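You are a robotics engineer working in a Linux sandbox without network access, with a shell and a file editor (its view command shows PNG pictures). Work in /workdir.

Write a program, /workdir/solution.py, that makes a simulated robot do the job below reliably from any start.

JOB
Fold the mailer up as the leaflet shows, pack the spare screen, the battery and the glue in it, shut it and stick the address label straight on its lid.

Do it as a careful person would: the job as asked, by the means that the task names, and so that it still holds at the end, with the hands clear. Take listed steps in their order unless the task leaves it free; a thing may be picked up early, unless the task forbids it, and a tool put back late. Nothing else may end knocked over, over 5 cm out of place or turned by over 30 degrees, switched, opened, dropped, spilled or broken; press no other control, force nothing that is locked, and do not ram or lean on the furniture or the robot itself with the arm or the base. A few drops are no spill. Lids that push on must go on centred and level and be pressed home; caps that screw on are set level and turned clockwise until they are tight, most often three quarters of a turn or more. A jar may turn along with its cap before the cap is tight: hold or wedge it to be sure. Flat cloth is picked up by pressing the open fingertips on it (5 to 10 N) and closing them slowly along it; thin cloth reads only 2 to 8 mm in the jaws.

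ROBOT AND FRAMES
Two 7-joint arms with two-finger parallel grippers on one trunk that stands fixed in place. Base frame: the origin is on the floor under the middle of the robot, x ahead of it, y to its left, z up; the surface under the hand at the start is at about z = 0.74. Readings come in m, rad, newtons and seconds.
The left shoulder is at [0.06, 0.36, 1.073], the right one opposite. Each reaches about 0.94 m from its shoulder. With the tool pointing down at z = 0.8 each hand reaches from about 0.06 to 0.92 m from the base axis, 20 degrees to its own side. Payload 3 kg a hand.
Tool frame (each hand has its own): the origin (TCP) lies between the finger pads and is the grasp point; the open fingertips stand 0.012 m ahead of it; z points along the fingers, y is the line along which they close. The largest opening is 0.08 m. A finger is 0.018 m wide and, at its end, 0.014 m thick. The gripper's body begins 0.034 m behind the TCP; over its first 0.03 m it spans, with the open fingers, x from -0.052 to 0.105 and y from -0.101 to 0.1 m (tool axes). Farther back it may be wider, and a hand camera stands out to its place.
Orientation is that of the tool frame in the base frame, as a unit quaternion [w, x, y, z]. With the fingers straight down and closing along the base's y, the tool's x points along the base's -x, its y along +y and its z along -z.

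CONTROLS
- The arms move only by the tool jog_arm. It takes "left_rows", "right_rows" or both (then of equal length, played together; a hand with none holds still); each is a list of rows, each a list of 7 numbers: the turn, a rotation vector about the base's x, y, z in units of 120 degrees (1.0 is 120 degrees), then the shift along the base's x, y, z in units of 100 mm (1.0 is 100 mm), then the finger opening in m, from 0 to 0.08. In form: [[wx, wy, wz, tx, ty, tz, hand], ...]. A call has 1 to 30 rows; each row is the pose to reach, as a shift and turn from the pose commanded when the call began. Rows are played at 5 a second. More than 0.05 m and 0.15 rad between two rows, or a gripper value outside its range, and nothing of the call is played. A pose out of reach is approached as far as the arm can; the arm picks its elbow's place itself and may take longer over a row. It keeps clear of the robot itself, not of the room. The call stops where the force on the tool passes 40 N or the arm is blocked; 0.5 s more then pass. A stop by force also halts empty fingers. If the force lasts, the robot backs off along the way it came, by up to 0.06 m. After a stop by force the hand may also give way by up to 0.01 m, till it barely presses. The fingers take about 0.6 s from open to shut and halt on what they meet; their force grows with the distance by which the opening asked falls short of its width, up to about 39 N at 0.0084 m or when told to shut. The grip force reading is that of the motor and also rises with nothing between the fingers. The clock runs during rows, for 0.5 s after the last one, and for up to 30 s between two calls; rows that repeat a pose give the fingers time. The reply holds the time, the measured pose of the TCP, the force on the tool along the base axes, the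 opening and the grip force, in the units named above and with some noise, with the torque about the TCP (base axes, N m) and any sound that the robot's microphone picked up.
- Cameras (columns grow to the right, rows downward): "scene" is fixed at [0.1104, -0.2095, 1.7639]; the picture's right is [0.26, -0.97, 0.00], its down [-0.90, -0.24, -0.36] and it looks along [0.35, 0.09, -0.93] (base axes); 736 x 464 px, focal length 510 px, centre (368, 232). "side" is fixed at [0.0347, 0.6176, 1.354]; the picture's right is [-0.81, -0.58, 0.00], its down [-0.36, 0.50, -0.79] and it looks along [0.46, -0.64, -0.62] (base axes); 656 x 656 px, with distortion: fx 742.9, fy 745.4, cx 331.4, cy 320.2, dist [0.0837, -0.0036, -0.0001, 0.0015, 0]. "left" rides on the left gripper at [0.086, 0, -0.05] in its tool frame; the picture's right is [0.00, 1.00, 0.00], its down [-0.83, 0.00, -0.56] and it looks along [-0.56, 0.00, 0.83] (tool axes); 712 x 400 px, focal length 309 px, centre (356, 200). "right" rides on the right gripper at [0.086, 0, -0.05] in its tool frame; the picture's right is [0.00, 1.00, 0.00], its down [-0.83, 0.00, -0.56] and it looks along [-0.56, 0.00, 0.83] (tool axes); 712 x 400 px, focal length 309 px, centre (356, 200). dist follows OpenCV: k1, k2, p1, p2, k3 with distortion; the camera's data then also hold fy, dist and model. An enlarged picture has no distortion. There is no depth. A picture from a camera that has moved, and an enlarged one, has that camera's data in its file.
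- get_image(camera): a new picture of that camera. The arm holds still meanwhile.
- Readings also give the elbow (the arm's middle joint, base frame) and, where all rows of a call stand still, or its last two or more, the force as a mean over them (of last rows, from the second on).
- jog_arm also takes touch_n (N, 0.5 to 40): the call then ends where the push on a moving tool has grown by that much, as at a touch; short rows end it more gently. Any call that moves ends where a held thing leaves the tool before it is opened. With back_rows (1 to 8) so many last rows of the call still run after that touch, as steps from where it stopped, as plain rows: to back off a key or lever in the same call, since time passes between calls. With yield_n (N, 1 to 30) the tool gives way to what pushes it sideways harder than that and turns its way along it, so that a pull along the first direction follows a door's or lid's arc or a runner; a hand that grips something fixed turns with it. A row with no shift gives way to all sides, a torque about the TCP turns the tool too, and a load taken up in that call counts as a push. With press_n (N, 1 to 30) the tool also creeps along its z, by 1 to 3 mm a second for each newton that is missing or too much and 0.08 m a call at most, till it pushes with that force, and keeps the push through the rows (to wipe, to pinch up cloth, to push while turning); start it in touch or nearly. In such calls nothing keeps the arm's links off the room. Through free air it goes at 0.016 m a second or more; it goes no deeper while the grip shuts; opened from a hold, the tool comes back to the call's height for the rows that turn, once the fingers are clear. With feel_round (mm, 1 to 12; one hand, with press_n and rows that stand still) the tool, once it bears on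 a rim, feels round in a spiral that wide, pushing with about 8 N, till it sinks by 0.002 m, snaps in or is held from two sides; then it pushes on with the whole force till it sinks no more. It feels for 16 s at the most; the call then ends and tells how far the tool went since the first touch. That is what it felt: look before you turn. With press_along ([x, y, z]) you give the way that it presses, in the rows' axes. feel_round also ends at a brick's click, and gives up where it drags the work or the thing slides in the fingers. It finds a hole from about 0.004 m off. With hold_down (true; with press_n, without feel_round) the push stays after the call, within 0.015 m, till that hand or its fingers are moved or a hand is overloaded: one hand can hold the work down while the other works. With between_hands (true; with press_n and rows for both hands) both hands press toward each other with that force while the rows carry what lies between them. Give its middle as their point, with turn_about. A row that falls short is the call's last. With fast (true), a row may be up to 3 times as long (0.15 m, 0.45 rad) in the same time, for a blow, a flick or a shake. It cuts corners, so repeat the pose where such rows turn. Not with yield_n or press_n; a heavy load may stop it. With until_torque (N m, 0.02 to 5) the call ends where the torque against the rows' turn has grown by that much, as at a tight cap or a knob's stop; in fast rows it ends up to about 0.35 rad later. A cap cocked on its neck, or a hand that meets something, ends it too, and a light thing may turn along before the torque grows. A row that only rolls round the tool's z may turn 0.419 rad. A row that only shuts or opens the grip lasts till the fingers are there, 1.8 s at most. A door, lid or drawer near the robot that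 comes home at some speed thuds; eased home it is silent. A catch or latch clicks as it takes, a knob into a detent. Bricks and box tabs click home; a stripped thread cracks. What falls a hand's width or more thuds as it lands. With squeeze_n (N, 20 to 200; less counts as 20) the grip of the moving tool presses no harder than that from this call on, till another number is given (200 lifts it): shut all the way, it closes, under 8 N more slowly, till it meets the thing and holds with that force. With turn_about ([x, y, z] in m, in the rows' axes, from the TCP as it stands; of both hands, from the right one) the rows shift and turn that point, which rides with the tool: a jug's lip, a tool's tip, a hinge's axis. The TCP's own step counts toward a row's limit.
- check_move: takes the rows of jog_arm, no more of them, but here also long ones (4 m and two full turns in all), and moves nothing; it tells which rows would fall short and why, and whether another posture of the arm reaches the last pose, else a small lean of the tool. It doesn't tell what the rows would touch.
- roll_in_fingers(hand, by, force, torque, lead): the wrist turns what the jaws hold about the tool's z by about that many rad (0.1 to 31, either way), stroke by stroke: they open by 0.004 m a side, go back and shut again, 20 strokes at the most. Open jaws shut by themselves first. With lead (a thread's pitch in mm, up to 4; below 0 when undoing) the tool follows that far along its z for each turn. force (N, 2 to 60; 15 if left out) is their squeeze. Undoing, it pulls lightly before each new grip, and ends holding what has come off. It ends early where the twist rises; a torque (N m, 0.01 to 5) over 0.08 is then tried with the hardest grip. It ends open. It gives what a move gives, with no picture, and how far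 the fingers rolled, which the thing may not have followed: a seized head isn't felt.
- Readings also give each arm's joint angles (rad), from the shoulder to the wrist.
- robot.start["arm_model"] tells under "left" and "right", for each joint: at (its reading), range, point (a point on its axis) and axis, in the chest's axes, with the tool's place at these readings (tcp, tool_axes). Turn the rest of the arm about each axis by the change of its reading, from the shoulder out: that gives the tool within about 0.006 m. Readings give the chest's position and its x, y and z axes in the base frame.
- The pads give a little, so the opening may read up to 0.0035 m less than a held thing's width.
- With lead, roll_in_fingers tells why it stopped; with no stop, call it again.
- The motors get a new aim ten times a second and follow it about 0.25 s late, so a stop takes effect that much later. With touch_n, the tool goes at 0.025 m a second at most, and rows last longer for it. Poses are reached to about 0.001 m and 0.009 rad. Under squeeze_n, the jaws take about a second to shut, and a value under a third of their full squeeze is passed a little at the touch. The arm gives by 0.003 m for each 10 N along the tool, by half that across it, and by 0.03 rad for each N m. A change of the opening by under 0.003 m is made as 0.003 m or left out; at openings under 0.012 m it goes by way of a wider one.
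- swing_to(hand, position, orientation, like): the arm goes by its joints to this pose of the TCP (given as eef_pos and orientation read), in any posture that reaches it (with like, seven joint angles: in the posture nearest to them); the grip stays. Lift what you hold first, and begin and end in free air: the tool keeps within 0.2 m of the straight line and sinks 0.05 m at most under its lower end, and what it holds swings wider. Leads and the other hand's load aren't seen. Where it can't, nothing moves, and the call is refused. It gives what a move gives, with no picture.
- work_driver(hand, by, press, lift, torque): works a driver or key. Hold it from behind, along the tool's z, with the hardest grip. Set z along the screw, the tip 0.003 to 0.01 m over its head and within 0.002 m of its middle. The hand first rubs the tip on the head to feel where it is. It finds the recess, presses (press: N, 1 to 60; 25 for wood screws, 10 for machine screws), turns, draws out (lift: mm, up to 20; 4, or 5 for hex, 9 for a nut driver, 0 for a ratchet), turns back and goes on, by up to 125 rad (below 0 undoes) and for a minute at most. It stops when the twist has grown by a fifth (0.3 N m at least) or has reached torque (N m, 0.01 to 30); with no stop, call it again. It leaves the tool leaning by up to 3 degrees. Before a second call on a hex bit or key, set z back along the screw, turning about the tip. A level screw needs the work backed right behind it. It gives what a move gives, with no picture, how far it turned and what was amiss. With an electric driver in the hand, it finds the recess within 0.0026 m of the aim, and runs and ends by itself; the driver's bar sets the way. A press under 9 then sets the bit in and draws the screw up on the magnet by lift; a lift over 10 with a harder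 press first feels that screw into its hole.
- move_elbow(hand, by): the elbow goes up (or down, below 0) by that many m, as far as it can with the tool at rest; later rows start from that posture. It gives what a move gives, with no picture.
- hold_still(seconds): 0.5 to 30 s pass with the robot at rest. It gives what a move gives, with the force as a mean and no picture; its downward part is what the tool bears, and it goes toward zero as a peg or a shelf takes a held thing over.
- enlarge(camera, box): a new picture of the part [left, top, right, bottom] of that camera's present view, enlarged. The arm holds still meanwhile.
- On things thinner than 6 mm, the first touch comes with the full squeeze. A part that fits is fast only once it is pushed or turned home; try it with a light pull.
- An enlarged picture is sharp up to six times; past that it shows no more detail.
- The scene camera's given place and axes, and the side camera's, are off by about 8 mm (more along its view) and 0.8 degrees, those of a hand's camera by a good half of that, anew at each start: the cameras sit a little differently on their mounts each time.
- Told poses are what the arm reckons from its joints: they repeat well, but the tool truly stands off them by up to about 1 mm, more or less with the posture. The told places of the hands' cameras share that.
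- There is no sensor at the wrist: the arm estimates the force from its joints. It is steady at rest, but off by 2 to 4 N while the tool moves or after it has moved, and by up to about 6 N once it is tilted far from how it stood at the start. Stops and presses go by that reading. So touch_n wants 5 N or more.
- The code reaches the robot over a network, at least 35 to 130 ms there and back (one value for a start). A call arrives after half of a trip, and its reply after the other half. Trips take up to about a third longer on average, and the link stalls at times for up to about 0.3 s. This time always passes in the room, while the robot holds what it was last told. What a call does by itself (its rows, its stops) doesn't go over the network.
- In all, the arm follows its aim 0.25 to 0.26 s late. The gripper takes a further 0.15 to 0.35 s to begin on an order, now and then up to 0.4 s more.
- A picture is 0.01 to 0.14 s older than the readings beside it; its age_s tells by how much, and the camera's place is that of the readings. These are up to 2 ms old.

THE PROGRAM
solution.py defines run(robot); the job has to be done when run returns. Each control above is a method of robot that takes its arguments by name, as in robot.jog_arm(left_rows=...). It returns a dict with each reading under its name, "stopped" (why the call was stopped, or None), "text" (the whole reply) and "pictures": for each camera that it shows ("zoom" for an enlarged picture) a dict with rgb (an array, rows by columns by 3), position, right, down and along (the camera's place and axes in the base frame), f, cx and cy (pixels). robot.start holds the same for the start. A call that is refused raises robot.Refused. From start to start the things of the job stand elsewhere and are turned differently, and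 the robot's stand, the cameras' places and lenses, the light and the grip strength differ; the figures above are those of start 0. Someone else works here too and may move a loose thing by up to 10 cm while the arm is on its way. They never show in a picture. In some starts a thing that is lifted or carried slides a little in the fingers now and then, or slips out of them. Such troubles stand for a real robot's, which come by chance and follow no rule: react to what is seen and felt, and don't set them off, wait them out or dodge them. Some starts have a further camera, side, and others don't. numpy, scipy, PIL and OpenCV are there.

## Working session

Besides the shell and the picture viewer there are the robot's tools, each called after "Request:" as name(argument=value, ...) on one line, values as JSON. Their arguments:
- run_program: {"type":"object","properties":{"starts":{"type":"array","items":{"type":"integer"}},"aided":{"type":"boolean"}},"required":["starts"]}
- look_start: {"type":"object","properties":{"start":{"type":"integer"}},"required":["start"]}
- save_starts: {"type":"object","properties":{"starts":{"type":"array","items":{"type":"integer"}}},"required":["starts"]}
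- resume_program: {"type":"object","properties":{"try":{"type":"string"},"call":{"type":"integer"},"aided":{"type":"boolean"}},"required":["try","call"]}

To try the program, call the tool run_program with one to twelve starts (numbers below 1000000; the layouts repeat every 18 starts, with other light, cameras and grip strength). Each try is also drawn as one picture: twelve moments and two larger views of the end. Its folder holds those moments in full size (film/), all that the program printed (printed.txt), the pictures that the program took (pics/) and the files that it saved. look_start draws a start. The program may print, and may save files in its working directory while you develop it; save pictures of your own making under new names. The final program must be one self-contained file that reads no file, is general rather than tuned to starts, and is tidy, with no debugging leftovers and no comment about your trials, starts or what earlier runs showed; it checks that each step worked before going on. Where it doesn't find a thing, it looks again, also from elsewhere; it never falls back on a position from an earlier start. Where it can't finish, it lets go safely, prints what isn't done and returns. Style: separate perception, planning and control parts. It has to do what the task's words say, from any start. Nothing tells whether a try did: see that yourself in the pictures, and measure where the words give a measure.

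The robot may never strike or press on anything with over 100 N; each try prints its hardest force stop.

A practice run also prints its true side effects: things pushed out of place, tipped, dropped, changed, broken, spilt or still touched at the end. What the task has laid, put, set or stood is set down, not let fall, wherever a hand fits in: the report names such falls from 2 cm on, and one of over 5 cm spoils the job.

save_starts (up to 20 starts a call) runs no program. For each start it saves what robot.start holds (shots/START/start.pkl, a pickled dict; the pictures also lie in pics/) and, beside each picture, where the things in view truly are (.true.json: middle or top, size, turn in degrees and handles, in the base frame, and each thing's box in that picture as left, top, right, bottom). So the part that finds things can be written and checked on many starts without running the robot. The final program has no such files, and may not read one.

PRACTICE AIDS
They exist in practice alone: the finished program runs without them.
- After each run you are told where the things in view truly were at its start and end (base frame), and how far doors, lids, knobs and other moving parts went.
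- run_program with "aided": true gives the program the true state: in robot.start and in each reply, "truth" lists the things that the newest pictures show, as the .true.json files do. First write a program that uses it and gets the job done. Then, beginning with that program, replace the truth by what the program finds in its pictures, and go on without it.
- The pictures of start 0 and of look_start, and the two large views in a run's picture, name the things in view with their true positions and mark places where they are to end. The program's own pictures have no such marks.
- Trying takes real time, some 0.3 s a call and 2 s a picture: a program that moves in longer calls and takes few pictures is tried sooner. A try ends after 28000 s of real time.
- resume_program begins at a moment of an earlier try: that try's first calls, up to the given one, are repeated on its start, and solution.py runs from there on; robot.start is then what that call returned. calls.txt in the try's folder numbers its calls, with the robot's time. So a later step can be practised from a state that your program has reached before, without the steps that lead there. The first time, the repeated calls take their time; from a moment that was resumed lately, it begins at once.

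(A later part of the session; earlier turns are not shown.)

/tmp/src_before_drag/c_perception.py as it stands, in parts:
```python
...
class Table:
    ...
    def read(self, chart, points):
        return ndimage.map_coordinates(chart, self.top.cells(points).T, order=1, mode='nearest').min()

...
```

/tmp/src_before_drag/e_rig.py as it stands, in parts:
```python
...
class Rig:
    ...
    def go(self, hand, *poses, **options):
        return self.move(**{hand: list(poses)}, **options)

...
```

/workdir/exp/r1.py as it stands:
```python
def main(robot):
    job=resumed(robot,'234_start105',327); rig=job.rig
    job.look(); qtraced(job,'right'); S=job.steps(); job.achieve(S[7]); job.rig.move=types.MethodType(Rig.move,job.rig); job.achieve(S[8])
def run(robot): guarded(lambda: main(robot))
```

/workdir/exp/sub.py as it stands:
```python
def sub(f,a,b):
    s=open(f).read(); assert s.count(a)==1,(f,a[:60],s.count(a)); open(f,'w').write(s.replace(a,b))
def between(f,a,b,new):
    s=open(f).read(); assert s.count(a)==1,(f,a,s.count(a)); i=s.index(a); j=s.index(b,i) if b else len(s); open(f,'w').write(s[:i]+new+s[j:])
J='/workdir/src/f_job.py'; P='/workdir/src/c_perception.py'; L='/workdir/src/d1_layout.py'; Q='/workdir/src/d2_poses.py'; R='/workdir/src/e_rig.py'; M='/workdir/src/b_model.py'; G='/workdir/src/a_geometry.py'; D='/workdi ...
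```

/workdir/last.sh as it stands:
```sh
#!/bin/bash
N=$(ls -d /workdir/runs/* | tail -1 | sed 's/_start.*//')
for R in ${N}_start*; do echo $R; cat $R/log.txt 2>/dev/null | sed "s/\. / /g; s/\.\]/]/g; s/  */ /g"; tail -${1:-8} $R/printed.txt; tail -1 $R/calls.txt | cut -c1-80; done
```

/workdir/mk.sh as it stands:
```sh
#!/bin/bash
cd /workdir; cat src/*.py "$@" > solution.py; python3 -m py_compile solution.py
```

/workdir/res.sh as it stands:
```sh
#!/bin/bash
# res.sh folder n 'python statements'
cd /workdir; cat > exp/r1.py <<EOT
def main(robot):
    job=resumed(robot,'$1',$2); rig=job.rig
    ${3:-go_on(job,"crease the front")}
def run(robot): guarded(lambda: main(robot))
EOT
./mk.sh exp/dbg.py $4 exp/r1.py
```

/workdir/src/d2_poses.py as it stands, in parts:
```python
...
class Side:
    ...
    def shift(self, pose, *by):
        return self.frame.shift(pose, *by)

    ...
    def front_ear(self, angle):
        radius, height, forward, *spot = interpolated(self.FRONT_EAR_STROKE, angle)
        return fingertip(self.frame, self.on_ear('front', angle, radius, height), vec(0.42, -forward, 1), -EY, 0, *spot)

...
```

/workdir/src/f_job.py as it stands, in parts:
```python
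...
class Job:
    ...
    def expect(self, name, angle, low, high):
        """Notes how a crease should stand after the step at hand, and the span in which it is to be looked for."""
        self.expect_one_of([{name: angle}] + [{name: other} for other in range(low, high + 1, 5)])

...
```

Request:
resume_program(try="234_start105", call=327, aided=true)

```text
start 105: the program ran to its end; ended at 1131 s after 215 calls; force stops 6, the hardest at 52 N; side effects: none; picture: runs/235_start105/film.png
truly, at the start (base frame, m): mailer middle [0.611, 0.008, 0.741], turned 71.0 degrees; spare screen middle [0.547, 0.543, 0.748], turned -43.0 degrees; mailer inside top [0.607, 0.01, 0.743], turned 71.0 degrees; battery middle [0.781, 0.216, 0.748], turned -11.0 degrees; glue middle [0.699, 0.396, 0.749], turned -160.0 degrees; address label middle [0.588, -0.315, 0.815], turned -112.0 degrees; mailer left front ear middle [0.651, -0.118, 0.741], turned to -0.0 degrees (shut 90.0, open 0.0); mailer left outer wall middle [0.571, -0.106, 0.741], turned to -0.0 degrees (shut 90.0, open 0.0); mailer left wall top middle [0.559, -0.14, 0.741], turned to -0.0 degrees (shut 90.0, open 0.0); mailer left inner wall middle [0.547, -0.172, 0.741], turned to -0.0 degrees (shut 90.0, open 0.0); mailer front wall middle [0.687, -0.019, 0.741], turned to 0.0 degrees (shut 90.0, open 0.0); mailer left back ear middle [0.5, -0.065, 0.741], turned to 0.0 degrees (shut 90.0, open 0.0); mailer back wall middle [0.534, 0.036, 0.741], turned to -0.0 degrees (shut 90.0, open 0.0); label feeder middle [0.625, -0.33, 0.777], turned -112.0 degrees; mailer left lid wing middle [0.426, -0.033, 0.741], turned to 0.0 degrees (shut 90.0, open 0.0); mailer right front ear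 middle [0.722, 0.082, 0.741], turned to -0.0 degrees (shut 90.0, open 0.0)
truly, at the end (base frame, m): mailer middle [0.494, 0.07, 0.741], turned -92.0 degrees; spare screen middle [0.547, 0.543, 0.748], turned -43.0 degrees; mailer inside top [0.498, 0.07, 0.743], turned -92.0 degrees; battery middle [0.701, 0.66, 0.748], turned 0.0 degrees; glue middle [0.74, 0.541, 0.749], turned 0.0 degrees; address label middle [0.588, -0.315, 0.815], turned -112.0 degrees; mailer left lid wing middle [0.547, 0.169, 0.853], turned to 0.0 degrees (shut 90.0, open 0.0); mailer tuck flap middle [0.539, 0.069, 0.93], turned to 12.0 degrees (shut 90.0, open 0.0); mailer left wall top middle [0.496, 0.155, 0.807], turned to 88.8 degrees (shut 90.0, open 0.0); mailer lid middle [0.544, 0.068, 0.854], turned to 0.0 degrees (shut 90.0, open 0.0); mailer left front ear middle [0.468, 0.156, 0.773], turned to 89.4 degrees (shut 90.0, open 0.0); mailer left outer wall middle [0.496, 0.158, 0.774], turned to 89.6 degrees (shut 90.0, open 0.0); mailer left inner wall middle [0.496, 0.151, 0.775], turned to 90.5 degrees (shut 90.0, open 0.0); mailer left back ear middle [0.524, 0.154, 0.773], turned to 89.4 degrees (shut 90.0, open 0.0); mailer right lid wing middle [0.541, -0.032, 0.853], turned to 0.0 degrees (shut 90.0, open 0.0); label feeder middle [0.625, -0.33, 0.777], turned -112.0 degrees
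truly, parts that move: mailer left front ear turns from 90 (shut) to 0 (open) degrees: -0 at the start, -69.6 to 150.6 on the way, 89.4 at the end; mailer left outer wall turns from 90 (shut) to 0 (open) degrees: -0 at the start, -0.1 to 90.5 on the way, 89.6 at the end; mailer left wall top turns from 90 (shut) to 0 (open) degrees: -0 at the start, -0.6 to 90.1 on the way, 88.8 at the end; mailer left inner wall turns from 90 (shut) to 0 (open) degrees: -0 at the start, -0 to 140.5 on the way, 90.5 at the end; mailer front wall turns from 90 (shut) to 0 (open) degrees: 0 at the start, 0 to 88.2 on the way, 88.1 at the end; mailer left back ear turns from 90 (shut) to 0 (open) degrees: 0 at the start, 0 to 90.6 on the way, 89.4 at the end; mailer back wall turns from 90 (shut) to 0 (open) degrees: -0 at the start, -0 to 88.6 on the way, 88.6 at the end; mailer left lid wing turns from 90 (shut) to 0 (open) degrees: 0 at the start, 0 to 0.1 on the way, 0 at the end
Drawing back, as a move was cut short: stopped in row 18 (right hand): the force on the tool passed its limit at 40 N
Drawing back, as a move was cut short: stopped in row 18 (right hand): the force on the tool passed its limit at 40 N
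Drawing back, as a move was cut short: stopped in row 18 (right hand): the force on the tool passed its limit at 52 N
Drawing back, as a move was cut short: stopped in row 18 (right hand): the force on the tool passed its limit at 40 N
Drawing back, as a move was cut short: stopped in row 18 (right hand): the force on the tool passed its limit at 40 N
```

```bash
cd /workdir && ./last.sh | grep -v ' 300\]\| 330\]\| 280\]\|^#[0-9]*$' | cut -c1-220
```

```text
/workdir/runs/235_start105
#338 look 486,72,-96 s0.94 err 1,-4,-1 Lbe=97(90) Rbe=87(81) |F5
#338 fold_front_ear right
 #341 STOP stopped in row 18 (right hand): the force on the tool passed its limit at 40 N (the readings are from after the stop); the command
#341 r[116 -92 12]q[ 134 46 -40 236 264 14 -145]
#341 withdraw
#343 r[ 133 -111 160]q[112 0 -6 266 167 -13 -48]
#353 look 489,73,-95 s0.94 err 2,-3,-0 Lbe=97(90) Rbe=86(81) |F20
#353 fold_front_ear right
 #356 STOP stopped in row 18 (right hand): the force on the tool passed its limit at 40 N (the readings are from after the stop); the command
#356 r[115 -92 12]q[ 130 45 -37 236 261 14 -145]
#356 withdraw
#358 r[ 131 -111 160]q[101 -0 4 267 160 -11 -42]
#368 look 490,72,-95 s0.94 err 1,-4,-1 Lbe=97(90) Rbe=86(81) |F18
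#368 fold_front_ear right
 #371 STOP stopped in row 18 (right hand): the force on the tool passed its limit at 52 N (the readings are from after the stop); the command
#371 r[115 -92 12]q[ 127 44 -35 236 262 13 -148]
#371 withdraw
#373 r[ 132 -112 160]q[ 98 -1 6 267 162 -10 -45]
#383 look 489,72,-93 s0.94 err 2,-4,-0 Lbe=97(90) Rbe=86(81) |F20
#383 fold_front_ear right
 #386 STOP stopped in row 18 (right hand): the force on the tool passed its limit at 40 N (the readings are from after the stop); the command
#386 r[114 -92 12]q[ 117 43 -27 236 263 13 -156]
#386 withdraw
#388 r[ 131 -112 160]q[ 87 -2 16 268 158 -8 -46]
#398 look 489,73,-93 s0.94 err 1,-3,-1 Lbe=97(90) Rbe=86(80) |F20
#398 fold_front_ear right
 #401 STOP stopped in row 18 (right hand): the force on the tool passed its limit at 40 N (the readings are from after the stop); the command
#401 r[113 -92 12]q[ 114 42 -25 236 260 13 -154]
#401 withdraw
#403 r[ 130 -111 160]q[ 85 -2 17 269 153 -7 -43]
#413 look 491,74,-92 s0.94 err 1,-3,-0 Lbe=97(90) |F20
#413 fold_front_ear right
#416 r[109 -93 12]q[ 109 50 -22 231 264 17 -161]
#417 r[ 68 -32 32]q[ 60 50 19 228 113 20 -30]
#419 r[156 -34 63]q[ 72 36 1 235 227 8 -143]
#429 look 491,74,-92 s0.93 err 1,-3,-0 F=75(75) Lbe=97(90) Rfe=95(89) |F21
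#429 straighten_front
#443 look 493,73,-92 s0.93 err 1,-4,-1 F=88(88) Lbe=97(90) Rfe=96(89) |F20
#443 straighten_back
#459 look 493,74,-92 s0.93 err 1,-3,-1 B=88(89) LID=1(0) Lbe=97(90) Rfe=96(89) Rbe=86(80) |F21
#459 crease_linings
#479 look 493,70,-92 s0.93 err 1,-3,-1 Low=-3(0) Liw=32(29) Lbe=97(90) Row=-1(0) Riw=29(28) Rfe=96(89) Rbe=86(80) |F17
#479 lock_sides
#479 raise_sides
#482 press_lining_home right
 #499 heard: click
rim 88/91
#510 press_lining_home left
 #521 heard: click
rim 89/90
#542 look 495,67,-92 s0.91 err 1,-3,-0 F=91 B=89 LID=2(0) Low=91(90) Ltop=90(89) Liw=90(90) Lbe=97(89) Row=89(90) Rtop=90(87) Riw=90(92) Rfe=96(89) |F26
Drawing back, as a move was cut short: stopped in row 18 (right hand): the force on the tool passed its limit at 40 N
Drawing back, as a move was cut short: stopped in row 18 (right hand): the force on the tool passed its limit at 40 N
Drawing back, as a move was cut short: stopped in row 18 (right hand): the force on the tool passed its limit at 52 N
Drawing back, as a move was cut short: stopped in row 18 (right hand): the force on the tool passed its limit at 40 N
Drawing back, as a move was cut short: stopped in row 18 (right hand): the force on the tool passed its limit at 40 N
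542 1130.7 s jog_arm
```

```bash
cd /workdir && cat > /tmp/e.py <<'EOF'
exec(open('/workdir/exp/sub.py').read())
between(J,"        start = np.interp(self.mailer[hand + ' front ear']","        self.expect(hand + ' front ear', 87",'''        ear = self.mailer[hand + ' front ear']
        start = np.clip(ear - 20, -55, 0) if ear > -55 else ear - 25
        ready = plan.front_ear(start)
        rig.go(hand, plan.shift(ready, 0, -20, 90), plan.shift(ready, 0, -19, 20), ready)
''')
EOF
python3 /tmp/e.py; ./res.sh 234_start105 311 "job.look(); qtraced(job,'right'); S=job.steps(); job.achieve(S[7])"
```

```text
(no output)
```

Request:
resume_program(try="234_start105", call=311, aided=true)

```text
start 105: the program ran to its end; ended at 748 s after 27 calls; force stops 1, the hardest at 40 N; side effects: none; picture: runs/236_start105/film.png
truly, at the start (base frame, m): mailer middle [0.611, 0.008, 0.741], turned 71.0 degrees; spare screen middle [0.547, 0.543, 0.748], turned -43.0 degrees; mailer inside top [0.607, 0.01, 0.743], turned 71.0 degrees; battery middle [0.781, 0.216, 0.748], turned -11.0 degrees; glue middle [0.699, 0.396, 0.749], turned -160.0 degrees; address label middle [0.588, -0.315, 0.815], turned -112.0 degrees; mailer left front ear middle [0.651, -0.118, 0.741], turned to -0.0 degrees (shut 90.0, open 0.0); mailer left outer wall middle [0.571, -0.106, 0.741], turned to -0.0 degrees (shut 90.0, open 0.0); mailer left wall top middle [0.559, -0.14, 0.741], turned to -0.0 degrees (shut 90.0, open 0.0); mailer left inner wall middle [0.547, -0.172, 0.741], turned to -0.0 degrees (shut 90.0, open 0.0); mailer front wall middle [0.687, -0.019, 0.741], turned to 0.0 degrees (shut 90.0, open 0.0); mailer left back ear middle [0.5, -0.065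, 0.741], turned to 0.0 degrees (shut 90.0, open 0.0); mailer back wall middle [0.534, 0.036, 0.741], turned to -0.0 degrees (shut 90.0, open 0.0); label feeder middle [0.625, -0.33, 0.777], turned -112.0 degrees; mailer left lid wing middle [0.426, -0.033, 0.741], turned to 0.0 degrees (shut 90.0, open 0.0); mailer right front ear middle [0.722, 0.082, 0.741], turned to -0.0 degrees (shut 90.0, open 0.0)
truly, at the end (base frame, m): mailer middle [0.485, 0.076, 0.742], turned -95.0 degrees; spare screen middle [0.547, 0.543, 0.748], turned -43.0 degrees; mailer inside top [0.489, 0.075, 0.743], turned -95.0 degrees; battery middle [0.701, 0.66, 0.748], turned 0.0 degrees; glue middle [0.74, 0.541, 0.749], turned 0.0 degrees; address label middle [0.588, -0.315, 0.815], turned -112.0 degrees; mailer left lid wing middle [0.575, 0.169, 0.849], turned to 0.0 degrees (shut 90.0, open 0.0); mailer tuck flap middle [0.582, 0.067, 0.923], turned to 11.4 degrees (shut 90.0, open 0.0); mailer left front ear middle [0.458, 0.164, 0.777], turned to 88.9 degrees (shut 90.0, open 0.0); mailer lid middle [0.566, 0.068, 0.849], turned to 0.1 degrees (shut 90.0, open 0.0); mailer left back ear middle [0.53, 0.157, 0.777], turned to 90.4 degrees (shut 90.0, open 0.0); mailer left inner wall middle [0.502, 0.267, 0.742], turned to 0.4 degrees (shut 90.0, open 0.0); mailer left wall top middle [0.499, 0.232, 0.742], turned to -0.4 degrees (shut 90.0, open 0.0); mailer right lid wing middle [0.557, -0.032, 0.849], turned to 0.0 degrees (shut 90.0, open 0.0); mailer left outer wall middle [0.496, 0.196, 0.742], turned to 0.0 degrees (shut 90.0, open 0.0); label feeder middle [0.625, -0.33, 0.777], turned -112.0 degrees
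truly, parts that move: mailer left front ear turns from 90 (shut) to 0 (open) degrees: -0 at the start, -69.6 to 150.6 on the way, 88.9 at the end; mailer left outer wall turns from 90 (shut) to 0 (open) degrees: -0 at the start, -0.1 to 4.3 on the way, 0 at the end; mailer left wall top turns from 90 (shut) to 0 (open) degrees: -0 at the start, -0.5 to -0 on the way, -0.4 at the end; mailer left inner wall turns from 90 (shut) to 0 (open) degrees: -0 at the start, -0 to 0.5 on the way, 0.4 at the end; mailer front wall turns from 90 (shut) to 0 (open) degrees: 0 at the start, 0 to 87.6 on the way, 76.4 at the end; mailer left back ear turns from 90 (shut) to 0 (open) degrees: 0 at the start, 0 to 90.6 on the way, 90.4 at the end; mailer back wall turns from 90 (shut) to 0 (open) degrees: -0 at the start, -0 to 80 on the way, 73.2 at the end; mailer left lid wing turns from 90 (shut) to 0 (open) degrees: 0 at the start, 0 to 0.1 on the way, 0 at the end
```

```bash
cd /workdir && ./last.sh | grep -v ' 300\]\| 330\]\| 280\]\|^#[0-9]*$' | cut -c1-220
```

```text
/workdir/runs/236_start105
#322 look 486,72,-96 s0.94 err 2,-4,-1 Lbe=97(90) Rbe=87(81) |F4
#322 fold_front_ear right
#325 r[116 -91 12]q[ 139 53 -44 235 259 21 -137]
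#326 r[ 68 -32 32]q[ 93 50 -12 227 138 29 -39]
#328 r[156 -33 63]q[ 110 36 -32 240 231 14 -130]
#338 look 486,72,-95 s0.94 err 1,-4,-0 F=77(76) Lbe=97(90) Rfe=87(90) Rbe=87(81) |F21
338 747.7 s jog_arm
```

```bash
cd /workdir && ./mk.sh exp/dbg.py && cat exp/brief2.py
```

```text
import sys,re,glob,os,collections
N=sys.argv[1] if len(sys.argv)>1 else os.path.basename(sorted(glob.glob('/workdir/runs/*'))[-1])[:3]
for R in sorted(glob.glob(f'/workdir/runs/{N}_start*')):
    out=[]; cnt=collections.Counter(); last=0
    for l in open(R+'/log.txt'):
        l=l.strip(); m=re.match(r'#(\d+) (\w+)(.*)',l)
        if m and m[2]=='look':
            F=int(re.search(r'\|F(\d+)',l)[1]); e=re.search(r'err (\S+)',l); s=float(re.search(r' s(\d\.\d+)',l)[1]); g=re.search(r'gap\((-?\d+)',l); last=m[1]
            if F>36 or (g and int(g[1])<10) or 'tilt' in l or s<0.66 or (e and max(abs(int(v)) for v in e[1].split(','))>3) or any(abs(int(a)-int(b))>20 for a,b in re.findall(r'=(-?\d+)\((-?\d+)\)',l)): out.append('{'+l+'}')
        elif m and m[2]=='STOP':
            if 'left the tool' not in l and 'changed by as' not in l: out.append('[STOP'+m[1]+re.sub(r'stopped in |the force on the tool | hand','',m[3])[:40]+']')
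        elif m and m[2]=='withdraw': out.append('withdraw#'+m[1])
        elif m and m[2] not in('heard','fold','press_wall_down','raise_sides','set_down','set_aside'):
            k=m[2]+m[3]; cnt[k]+=1
            if cnt[k]>(4 if 'corners' in k else 1): out.append(f'AGAIN {k}@{last}')
        elif l.startswith('rim') and int(l[4:].split('/')[0])<84: out.append(l)
        elif l.startswith('laid'): laid=l; cnt['laid']+=1
        elif l.startswith('located') and int(re.search(r'moved (\d+)',l)[1])>30: out.append(l.split(' err')[0][8:])
        elif 'out of reach' in l: out.append(l[:90])
    print('==',os.path.basename(R),'; '.join(out),'|',cnt['laid'],laid if cnt['laid'] else '','|',open(R+"/printed.txt").read().strip().split("\n")[-1][:60])
```

Request:
run_program(starts=[116,117,118,119,120,121,122,123,124,125,126,127], aided=true)

```text
start 116: the program ran to its end; ended at 1372 s after 643 calls; force stops 0; side effects: none; picture: runs/237_start116/film.png
truly, at the start (base frame, m): mailer middle [0.467, -0.15, 0.741], turned -29.0 degrees; spare screen middle [0.279, 0.196, 0.748], turned 94.0 degrees; mailer inside top [0.469, -0.147, 0.743], turned -29.0 degrees; battery middle [0.417, 0.206, 0.748], turned 31.0 degrees; glue middle [0.527, 0.197, 0.749], turned -110.0 degrees; address label middle [0.402, -0.449, 0.815], turned -104.0 degrees; mailer front wall middle [0.428, -0.222, 0.741], turned to 0.0 degrees (shut 90.0, open 0.0); mailer right front ear middle [0.522, -0.271, 0.741], turned to -0.0 degrees (shut 90.0, open 0.0); mailer right outer wall middle [0.573, -0.208, 0.741], turned to -0.0 degrees (shut 90.0, open 0.0); mailer right wall top middle [0.604, -0.225, 0.741], turned to -0.0 degrees (shut 90.0, open 0.0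); mailer back wall middle [0.506, -0.079, 0.741], turned to -0.0 degrees (shut 90.0, open 0.0); mailer left front ear middle [0.335, -0.17, 0.741], turned to -0.0 degrees (shut 90.0, open 0.0); mailer right back ear middle [0.598, -0.131, 0.741], turned to 0.0 degrees (shut 90.0, open 0.0); sealed ampelvo carton middle [0.817, 0.335, 0.791], turned -92.0 degrees; mailer tuck flap middle [0.58, 0.058, 0.741], turned to -0.0 degrees (shut 90.0, open 0.0); mailer right inner wall middle [0.635, -0.242, 0.741], turned to -0.0 degrees (shut 90.0, open 0.0)
truly, at the end (base frame, m): mailer middle [0.445, -0.005, 0.741], turned -93.0 degrees; spare screen middle [0.446, -0.001, 0.751], turned 89.0 degrees; mailer inside top [0.449, -0.005, 0.743], turned -93.0 degrees; battery middle [0.446, -0.004, 0.767], turned 88.0 degrees; glue middle [0.446, -0.006, 0.784], turned -93.0 degrees; address label middle [0.442, -0.003, 0.806], turned -94.0 degrees; mailer right wall top middle [0.44, -0.09, 0.806], turned to 91.3 degrees (shut 90.0, open 0.0); mailer left wall top middle [0.449, 0.081, 0.806], turned to 90.4 degrees (shut 90.0, open 0.0); mailer right outer wall middle [0.44, -0.093, 0.774], turned to 89.6 degrees (shut 90.0, open 0.0); mailer right lid wing middle [0.443, -0.082, 0.781], turned to 89.1 degrees (shut 90.0, open 0.0); mailer right inner wall middle [0.441, -0.086, 0.775], turned to 88.1 degrees (shut 90.0, open 0.0); mailer right back ear middle [0.467, -0.091, 0.772], turned to 89.4 degrees (shut 90.0, open 0.0); mailer left outer wall middle [0.449, 0.084, 0.774], turned to 89.6 degrees (shut 90.0, open 0.0); label feeder middle [0.442, -0.459, 0.777], turned -104.0 degrees; mailer left lid wing middle [0.45, 0.073, 0.781], turned to 89.1 degrees (shut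 90.0, open 0.0); mailer right front ear middle [0.412, -0.088, 0.773], turned to 89.4 degrees (shut 90.0, open 0.0)
truly, parts that move: mailer front wall turns from 90 (shut) to 0 (open) degrees: 0 at the start, 0 to 148.3 on the way, 89.2 at the end; mailer right front ear turns from 90 (shut) to 0 (open) degrees: -0 at the start, -39.3 to 152 on the way, 89.4 at the end; mailer right outer wall turns from 90 (shut) to 0 (open) degrees: -0 at the start, -0.1 to 90.5 on the way, 89.6 at the end; mailer right wall top turns from 90 (shut) to 0 (open) degrees: -0 at the start, -0.8 to 93.8 on the way, 91.3 at the end; mailer back wall turns from 90 (shut) to 0 (open) degrees: -0 at the start, -0.1 to 152.9 on the way, 91.2 at the end; mailer left front ear turns from 90 (shut) to 0 (open) degrees: -0 at the start, -58.1 to 153.6 on the way, 89.4 at the end; mailer right back ear turns from 90 (shut) to 0 (open) degrees: 0 at the start, -47 to 143.2 on the way, 89.4 at the end; mailer tuck flap turns from 90 (shut) to 0 (open) degrees: -0 at the start, -0.1 to 113.5 on the way, 88.1 at the end
The mailer is folded, packed, shut and labelled.

start 117: the program ran to its end; ended at 1377 s after 640 calls; force stops 0; side effects: none; picture: runs/237_start117/film.png
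truly, at the start (base frame, m): mailer middle [0.473, -0.015, 0.741], turned 127.0 degrees; spare screen middle [0.601, 0.174, 0.748], turned -12.0 degrees; mailer inside top [0.47, -0.018, 0.743], turned 127.0 degrees; battery middle [0.47, 0.315, 0.748], turned 137.0 degrees; glue middle [0.648, 0.372, 0.749], turned -92.0 degrees; address label middle [0.606, -0.382, 0.815], turned -84.0 degrees; mailer left wall top middle [0.569, -0.14, 0.741], turned to -0.0 degrees (shut 90.0, open 0.0); mailer left inner wall middle [0.59, -0.168, 0.741], turned to -0.0 degrees (shut 90.0, open 0.0); mailer left outer wall middle [0.547, -0.112, 0.741], turned to -0.0 degrees (shut 90.0, open 0.0); mailer left back ear middle [0.474, -0.149, 0.741], turned to 0.0 degrees (shut 90.0, open 0.0); mailer left lid wing middle [0.407, -0.193, 0.741], turned to 0.0 degrees (shut 90.0, open 0.0); mailer left front ear middle [0.601, -0.051, 0.741], turned to -0.0 degrees (shut 90.0, open 0.0); mailer back wall middle [0.408, -0.065, 0.741], turned to -0.0 degrees (shut 90.0, open 0.0); label feeder middle [0.646, -0.378, 0.777], turned -84.0 degrees; mailer lid middle [0.345, -0.113, 0.741], turned to -0.0 degrees (shut 90.0, open 0.0); mailer front wall middle [0.538, 0.034, 0.741], turned to 0.0 degrees (shut 90.0, open 0.0)
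truly, at the end (base frame, m): mailer middle [0.479, 0.024, 0.741], turned -90.0 degrees; spare screen middle [0.478, 0.031, 0.751], turned -90.0 degrees; mailer inside top [0.483, 0.024, 0.743], turned -90.0 degrees; battery middle [0.481, 0.028, 0.767], turned 90.0 degrees; glue middle [0.482, 0.026, 0.784], turned -89.0 degrees; address label middle [0.479, 0.024, 0.806], turned -89.0 degrees; mailer left wall top middle [0.478, 0.11, 0.807], turned to 90.3 degrees (shut 90.0, open 0.0); mailer right wall top middle [0.479, -0.061, 0.806], turned to 90.8 degrees (shut 90.0, open 0.0); mailer left lid wing middle [0.48, 0.101, 0.781], turned to 90.2 degrees (shut 90.0, open 0.0); mailer left outer wall middle [0.478, 0.113, 0.774], turned to 89.6 degrees (shut 90.0, open 0.0); mailer left front ear middle [0.45, 0.109, 0.773], turned to 89.4 degrees (shut 90.0, open 0.0); mailer left inner wall middle [0.478, 0.106, 0.775], turned to 89.1 degrees (shut 90.0, open 0.0); mailer left back ear middle [0.505, 0.11, 0.772], turned to 89.4 degrees (shut 90.0, open 0.0); mailer right outer wall middle [0.479, -0.064, 0.774], turned to 89.6 degrees (shut 90.0, open 0.0); mailer lid middle [0.479, 0.024, 0.804], turned to 91.5 degrees (shut 90.0, open 0.0); mailer right lid wing middle [0.481, -0.053, 0.781], turned to 89.8 degrees (shut 90.0, open 0.0)
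truly, parts that move: mailer left wall top turns from 90 (shut) to 0 (open) degrees: -0 at the start, -0.6 to 92.5 on the way, 90.3 at the end; mailer left inner wall turns from 90 (shut) to 0 (open) degrees: -0 at the start, -0 to 140.8 on the way, 89.1 at the end; mailer left outer wall turns from 90 (shut) to 0 (open) degrees: -0 at the start, -0.3 to 90.5 on the way, 89.6 at the end; mailer left back ear turns from 90 (shut) to 0 (open) degrees: 0 at the start, -41.2 to 147.1 on the way, 89.4 at the end; mailer left lid wing turns from 90 (shut) to 0 (open) degrees: 0 at the start, 0 to 151.6 on the way, 90.2 at the end; mailer left front ear turns from 90 (shut) to 0 (open) degrees: -0 at the start, -53.1 to 148.8 on the way, 89.4 at the end; mailer back wall turns from 90 (shut) to 0 (open) degrees: -0 at the start, -0 to 151.3 on the way, 91.2 at the end; mailer lid turns from 90 (shut) to 0 (open) degrees: -0 at the start, -103.4 to 91.5 on the way, 91.5 at the end
The mailer is folded, packed, shut and labelled.

start 118: the program ran to its end; ended at 1448 s after 703 calls; force stops 0; side effects: none; picture: runs/237_start118/film.png
truly, at the start (base frame, m): mailer middle [0.455, 0.001, 0.741], turned -151.0 degrees; spare screen middle [0.39, 0.249, 0.748], turned -26.0 degrees; mailer inside top [0.457, -0.002, 0.743], turned -151.0 degrees; battery middle [0.448, 0.439, 0.748], turned 153.0 degrees; glue middle [0.692, 0.268, 0.749], turned -177.0 degrees; address label middle [0.389, -0.336, 0.815], turned -65.0 degrees; mailer leaflet middle [0.84, -0.047, 0.873], turned -86.0 degrees; mailer left lid wing middle [0.621, -0.092, 0.741], turned to 0.0 degrees (shut 90.0, open 0.0); mailer tuck flap middle [0.569, -0.207, 0.741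], turned to -0.0 degrees (shut 90.0, open 0.0); mailer left back ear middle [0.587, -0.018, 0.741], turned to 0.0 degrees (shut 90.0, open 0.0); mailer lid middle [0.533, -0.14, 0.741], turned to -0.0 degrees (shut 90.0, open 0.0); mailer back wall middle [0.495, -0.07, 0.741], turned to -0.0 degrees (shut 90.0, open 0.0); mailer left outer wall middle [0.562, 0.059, 0.741], turned to -0.0 degrees (shut 90.0, open 0.0); mailer left wall top middle [0.593, 0.077, 0.741], turned to -0.0 degrees (shut 90.0, open 0.0); mailer left inner wall middle [0.624, 0.093, 0.741], turned to -0.0 degrees (shut 90.0, open 0.0); mailer right lid wing middle [0.444, -0.188, 0.741], turned to 0.0 degrees (shut 90.0, open 0.0)
truly, at the end (base frame, m): mailer middle [0.488, 0.137, 0.741], turned -91.0 degrees; spare screen middle [0.489, 0.141, 0.751], turned -90.0 degrees; mailer inside top [0.492, 0.137, 0.743], turned -91.0 degrees; battery middle [0.49, 0.137, 0.767], turned 89.0 degrees; glue middle [0.49, 0.136, 0.784], turned 89.0 degrees; address label middle [0.487, 0.138, 0.806], turned -92.0 degrees; mailer left wall top middle [0.489, 0.222, 0.807], turned to 89.7 degrees (shut 90.0, open 0.0); label feeder middle [0.426, -0.319, 0.777], turned -65.0 degrees; mailer left lid wing middle [0.491, 0.214, 0.781], turned to 89.2 degrees (shut 90.0, open 0.0); mailer lid middle [0.488, 0.137, 0.804], turned to 91.5 degrees (shut 90.0, open 0.0); mailer left front ear middle [0.461, 0.223, 0.773], turned to 89.4 degrees (shut 90.0, open 0.0); mailer left outer wall middle [0.489, 0.225, 0.774], turned to 89.6 degrees (shut 90.0, open 0.0); mailer left inner wall middle [0.489, 0.218, 0.775], turned to 89.7 degrees (shut 90.0, open 0.0); mailer left back ear middle [0.516, 0.222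, 0.772], turned to 89.4 degrees (shut 90.0, open 0.0); mailer front wall middle [0.439, 0.138, 0.774], turned to 89.2 degrees (shut 90.0, open 0.0); mailer tuck flap middle [0.442, 0.138, 0.773], turned to 88.1 degrees (shut 90.0, open 0.0)
truly, parts that move: mailer left lid wing turns from 90 (shut) to 0 (open) degrees: 0 at the start, 0 to 151.8 on the way, 89.2 at the end; mailer tuck flap turns from 90 (shut) to 0 (open) degrees: -0 at the start, -0.1 to 116.6 on the way, 88.1 at the end; mailer left back ear turns from 90 (shut) to 0 (open) degrees: 0 at the start, -41.1 to 147.5 on the way, 89.4 at the end; mailer lid turns from 90 (shut) to 0 (open) degrees: -0 at the start, -104.6 to 91.5 on the way, 91.5 at the end; mailer back wall turns from 90 (shut) to 0 (open) degrees: -0 at the start, -0 to 151.3 on the way, 91.2 at the end; mailer left outer wall turns from 90 (shut) to 0 (open) degrees: -0 at the start, -0.2 to 90.5 on the way, 89.6 at the end; mailer left wall top turns from 90 (shut) to 0 (open) degrees: -0 at the start, -0.6 to 92.7 on the way, 89.7 at the end; mailer left inner wall turns from 90 (shut) to 0 (open) degrees: -0 at the start, -0 to 140.3 on the way, 89.7 at the end
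The mailer is folded, packed, shut and labelled.

start 119: the program ran to its end; ended at 1395 s after 658 calls; force stops 0; side effects: none; picture: runs/237_start119/film.png
truly, at the start (base frame, m): mailer middle [0.534, 0.073, 0.741], turned -117.0 degrees; spare screen middle [0.478, 0.383, 0.748], turned -152.0 degrees; mailer inside top [0.537, 0.071, 0.743], turned -117.0 degrees; battery middle [0.749, 0.369, 0.748], turned -127.0 degrees; glue middle [0.65, 0.398, 0.749], turned -78.0 degrees; address label middle [0.608, -0.403, 0.815], turned -68.0 degrees; mailer right back ear middle [0.558, -0.058, 0.741], turned to 0.0 degrees (shut 90.0, open 0.0); mailer right lid wing middle [0.633, -0.089, 0.741], turned to 0.0 degrees (shut 90.0, open 0.0); mailer right outer wall middle [0.48, -0.035, 0.741], turned to -0.0 degrees (shut 90.0, open 0.0); mailer right wall top middle [0.464, -0.067, 0.741], turned to -0.0 degrees (shut 90.0, open 0.0); mailer right inner wall middle [0.448, -0.098, 0.741], turned to -0.0 degrees (shut 90.0, open 0.0); mailer back wall middle [0.607, 0.036, 0.741], turned to -0.0 degrees (shut 90.0, open 0.0); mailer lid middle [0.678, 0.001, 0.741], turned to -0.0 degrees (shut 90.0, open 0.0); mailer right front ear middle [0.415, 0.014, 0.741], turned to -0.0 degrees (shut 90.0, open 0.0); mailer tuck flap middle [0.746, -0.033, 0.741], turned to -0.0 degrees (shut 90.0, open 0.0); mailer front wall middle [0.461, 0.109, 0.741], turned to 0.0 degrees (shut 90.0, open 0.0)
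truly, at the end (base frame, m): mailer middle [0.492, 0.026, 0.741], turned -91.0 degrees; spare screen middle [0.493, 0.031, 0.751], turned -90.0 degrees; mailer inside top [0.496, 0.026, 0.743], turned -91.0 degrees; battery middle [0.494, 0.027, 0.767], turned -91.0 degrees; glue middle [0.495, 0.026, 0.784], turned -91.0 degrees; address label middle [0.493, 0.026, 0.806], turned -90.0 degrees; mailer left wall top middle [0.493, 0.111, 0.807], turned to 89.4 degrees (shut 90.0, open 0.0); mailer left outer wall middle [0.493, 0.114, 0.774], turned to 89.6 degrees (shut 90.0, open 0.0); mailer left lid wing middle [0.495, 0.102, 0.781], turned to 90.9 degrees (shut 90.0, open 0.0); mailer left front ear middle [0.465, 0.111, 0.773], turned to 89.4 degrees (shut 90.0, open 0.0); mailer right wall top middle [0.492, -0.06, 0.806], turned to 90.6 degrees (shut 90.0, open 0.0); mailer left inner wall middle [0.493, 0.107, 0.775], turned to 90.0 degrees (shut 90.0, open 0.0); mailer left back ear middle [0.52, 0.111, 0.772], turned to 89.4 degrees (shut 90.0, open 0.0); mailer lid middle [0.493, 0.026, 0.804], turned to 91.5 degrees (shut 90.0, open 0.0); mailer right outer wall middle [0.491, -0.063, 0.774], turned to 89.6 degrees (shut 90.0, open 0.0); mailer right front ear middle [0.464, -0.059, 0.773], turned to 89.4 degrees (shut 90.0, open 0.0)
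truly, parts that move: mailer right back ear turns from 90 (shut) to 0 (open) degrees: 0 at the start, -37.1 to 143 on the way, 89.4 at the end; mailer right lid wing turns from 90 (shut) to 0 (open) degrees: 0 at the start, 0 to 152.2 on the way, 89.2 at the end; mailer right outer wall turns from 90 (shut) to 0 (open) degrees: -0 at the start, -0.1 to 90.5 on the way, 89.6 at the end; mailer right wall top turns from 90 (shut) to 0 (open) degrees: -0 at the start, -1.1 to 92.9 on the way, 90.6 at the end; mailer right inner wall turns from 90 (shut) to 0 (open) degrees: -0 at the start, -0 to 140.5 on the way, 88.8 at the end; mailer back wall turns from 90 (shut) to 0 (open) degrees: -0 at the start, -0 to 150.4 on the way, 91.2 at the end; mailer lid turns from 90 (shut) to 0 (open) degrees: -0 at the start, -104 to 91.5 on the way, 91.5 at the end; mailer right front ear turns from 90 (shut) to 0 (open) degrees: -0 at the start, -46.1 to 156.5 on the way, 89.4 at the end
Drawing back, as a move was cut short: stopped in row 5 (left hand): the held thing left the tool
The mailer is folded, packed, shut and labelled.

start 120: the program ran to its end; ended at 1374 s after 638 calls; force stops 0; side effects: none; picture: runs/237_start120/film.png
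truly, at the start (base frame, m): mailer middle [0.465, -0.097, 0.741], turned -114.0 degrees; spare screen middle [0.432, 0.198, 0.748], turned 148.0 degrees; mailer inside top [0.469, -0.098, 0.743], turned -114.0 degrees; battery middle [0.435, 0.335, 0.748], turned 138.0 degrees; glue middle [0.598, 0.205, 0.749], turned 23.0 degrees; address label middle [0.615, -0.414, 0.815], turned -86.0 degrees; mailer right back ear middle [0.495, -0.226, 0.741], turned to 0.0 degrees (shut 90.0, open 0.0); mailer back wall middle [0.54, -0.13, 0.741], turned to -0.0 degrees (shut 90.0, open 0.0); mailer right lid wing middle [0.571, -0.254, 0.741], turned to 0.0 degrees (shut 90.0, open 0.0); mailer right outer wall middle [0.416, -0.207, 0.741], turned to -0.0 degrees (shut 90.0, open 0.0); mailer right wall top middle [0.402, -0.24, 0.741], turned to -0.0 degrees (shut 90.0, open 0.0); mailer lid middle [0.613, -0.162, 0.741], turned to -0.0 degrees (shut 90.0, open 0.0); mailer right inner wall middle [0.387, -0.272, 0.741], turned to -0.0 degrees (shut 90.0, open 0.0); mailer right front ear middle [0.349, -0.161, 0.741], turned to -0.0 degrees (shut 90.0, open 0.0); mailer front wall middle [0.391, -0.064, 0.741], turned to 0.0 degrees (shut 90.0, open 0.0); mailer tuck flap middle [0.682, -0.193, 0.741], turned to -0.0 degrees (shut 90.0, open 0.0)
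truly, at the end (base frame, m): mailer middle [0.491, 0.023, 0.741], turned -90.0 degrees; spare screen middle [0.492, 0.028, 0.751], turned 92.0 degrees; mailer inside top [0.495, 0.023, 0.743], turned -90.0 degrees; battery middle [0.494, 0.026, 0.767], turned 89.0 degrees; glue middle [0.495, 0.025, 0.784], turned 90.0 degrees; address label middle [0.49, 0.026, 0.806], turned -90.0 degrees; mailer left wall top middle [0.491, 0.108, 0.807], turned to 89.3 degrees (shut 90.0, open 0.0); mailer right wall top middle [0.491, -0.062, 0.807], turned to 90.1 degrees (shut 90.0, open 0.0); mailer left lid wing middle [0.493, 0.101, 0.781], turned to 89.1 degrees (shut 90.0, open 0.0); mailer left outer wall middle [0.491, 0.112, 0.774], turned to 89.6 degrees (shut 90.0, open 0.0); mailer left front ear middle [0.463, 0.108, 0.773], turned to 89.4 degrees (shut 90.0, open 0.0); mailer left inner wall middle [0.491, 0.105, 0.775], turned to 90.0 degrees (shut 90.0, open 0.0); mailer left back ear middle [0.518, 0.108, 0.772], turned to 89.4 degrees (shut 90.0, open 0.0); mailer right outer wall middle [0.491, -0.065, 0.774], turned to 89.6 degrees (shut 90.0, open 0.0); mailer right front ear middle [0.463, -0.062, 0.773], turned to 89.4 degrees (shut 90.0, open 0.0); mailer right lid wing middle [0.493, -0.054, 0.781], turned to 89.8 degrees (shut 90.0, open 0.0)
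truly, parts that move: mailer right back ear turns from 90 (shut) to 0 (open) degrees: 0 at the start, -37.8 to 148.4 on the way, 89.4 at the end; mailer back wall turns from 90 (shut) to 0 (open) degrees: -0 at the start, -0 to 150.5 on the way, 91.2 at the end; mailer right lid wing turns from 90 (shut) to 0 (open) degrees: 0 at the start, 0 to 150.5 on the way, 89.8 at the end; mailer right outer wall turns from 90 (shut) to 0 (open) degrees: -0 at the start, -0.1 to 90.4 on the way, 89.6 at the end; mailer right wall top turns from 90 (shut) to 0 (open) degrees: -0 at the start, -1 to 92.5 on the way, 90.1 at the end; mailer lid turns from 90 (shut) to 0 (open) degrees: -0 at the start, -103.5 to 91.5 on the way, 91.5 at the end; mailer right inner wall turns from 90 (shut) to 0 (open) degrees: -0 at the start, -0 to 140.7 on the way, 89.2 at the end; mailer right front ear turns from 90 (shut) to 0 (open) degrees: -0 at the start, -42.1 to 152.2 on the way, 89.4 at the end
The mailer is folded, packed, shut and labelled.

start 121: the program ran to its end; ended at 1488 s after 696 calls; force stops 1, the hardest at 40 N; side effects: none; picture: runs/237_start121/film.png
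truly, at the start (base frame, m): mailer middle [0.496, 0.03, 0.741], turned 63.0 degrees; spare screen middle [0.421, 0.281, 0.748], turned -41.0 degrees; mailer inside top [0.493, 0.032, 0.743], turned 63.0 degrees; battery middle [0.619, 0.418, 0.748], turned -107.0 degrees; glue middle [0.695, 0.252, 0.749], turned -63.0 degrees; address label middle [0.508, -0.359, 0.815], turned -72.0 degrees; mailer left front ear middle [0.518, -0.101, 0.741], turned to -0.0 degrees (shut 90.0, open 0.0); mailer front wall middle [0.568, -0.007, 0.741], turned to 0.0 degrees (shut 90.0, open 0.0); mailer left outer wall middle [0.441, -0.077, 0.741], turned to -0.0 degrees (shut 90.0, open 0.0); mailer left wall top middle [0.424, -0.109, 0.741], turned to -0.0 degrees (shut 90.0, open 0.0); mailer left inner wall middle [0.408, -0.14, 0.741], turned to -0.0 degrees (shut 90.0, open 0.0); label feeder middle [0.547, -0.347, 0.777], turned -72.0 degrees; mailer left back ear middle [0.376, -0.027, 0.741], turned to 0.0 degrees (shut 90.0, open 0.0); mailer right back ear middle [0.474, 0.162, 0.741], turned to 0.0 degrees (shut 90.0, open 0.0); mailer right lid wing middle [0.399, 0.194, 0.741], turned to 0.0 degrees (shut 90.0, open 0.0); mailer right front ear middle [0.616, 0.088, 0.741], turned to -0.0 degrees (shut 90.0, open 0.0)
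truly, at the end (base frame, m): mailer middle [0.468, 0.096, 0.741], turned -89.0 degrees; spare screen middle [0.469, 0.099, 0.751], turned -88.0 degrees; mailer inside top [0.472, 0.096, 0.743], turned -89.0 degrees; battery middle [0.471, 0.098, 0.767], turned -89.0 degrees; glue middle [0.472, 0.096, 0.784], turned -88.0 degrees; address label middle [0.469, 0.097, 0.806], turned -89.0 degrees; mailer left wall top middle [0.467, 0.182, 0.807], turned to 88.1 degrees (shut 90.0, open 0.0); mailer left lid wing middle [0.469, 0.173, 0.781], turned to 92.1 degrees (shut 90.0, open 0.0); mailer left outer wall middle [0.466, 0.185, 0.774], turned to 89.6 degrees (shut 90.0, open 0.0); mailer left inner wall middle [0.467, 0.178, 0.775], turned to 91.3 degrees (shut 90.0, open 0.0); mailer left front ear middle [0.439, 0.181, 0.773], turned to 89.4 degrees (shut 90.0, open 0.0); mailer left back ear middle [0.493, 0.182, 0.772], turned to 89.4 degrees (shut 90.0, open 0.0); mailer lid middle [0.468, 0.096, 0.804], turned to 91.5 degrees (shut 90.0, open 0.0); label feeder middle [0.547, -0.347, 0.777], turned -72.0 degrees; mailer front wall middle [0.419, 0.095, 0.774], turned to 89.2 degrees (shut 90.0, open 0.0); mailer tuck flap middle [0.422, 0.096, 0.773], turned to 88.1 degrees (shut 90.0, open 0.0)
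truly, parts that move: mailer left front ear turns from 90 (shut) to 0 (open) degrees: -0 at the start, -54.8 to 151.7 on the way, 89.4 at the end; mailer front wall turns from 90 (shut) to 0 (open) degrees: 0 at the start, 0 to 151.4 on the way, 89.2 at the end; mailer left outer wall turns from 90 (shut) to 0 (open) degrees: -0 at the start, -0.3 to 90.5 on the way, 89.6 at the end; mailer left wall top turns from 90 (shut) to 0 (open) degrees: -0 at the start, -0.8 to 92.7 on the way, 88.1 at the end; mailer left inner wall turns from 90 (shut) to 0 (open) degrees: -0 at the start, -0 to 140.7 on the way, 91.3 at the end; mailer left back ear turns from 90 (shut) to 0 (open) degrees: 0 at the start, -38 to 146.5 on the way, 89.4 at the end; mailer right back ear turns from 90 (shut) to 0 (open) degrees: 0 at the start, -38 to 147.9 on the way, 89.4 at the end; mailer right lid wing turns from 90 (shut) to 0 (open) degrees: 0 at the start, 0 to 148.6 on the way, 89.1 at the end
Drawing back, as a move was cut short: stopped in row 7 (left hand): the force on the tool passed its limit at 40 N
The mailer is folded, packed, shut and labelled.

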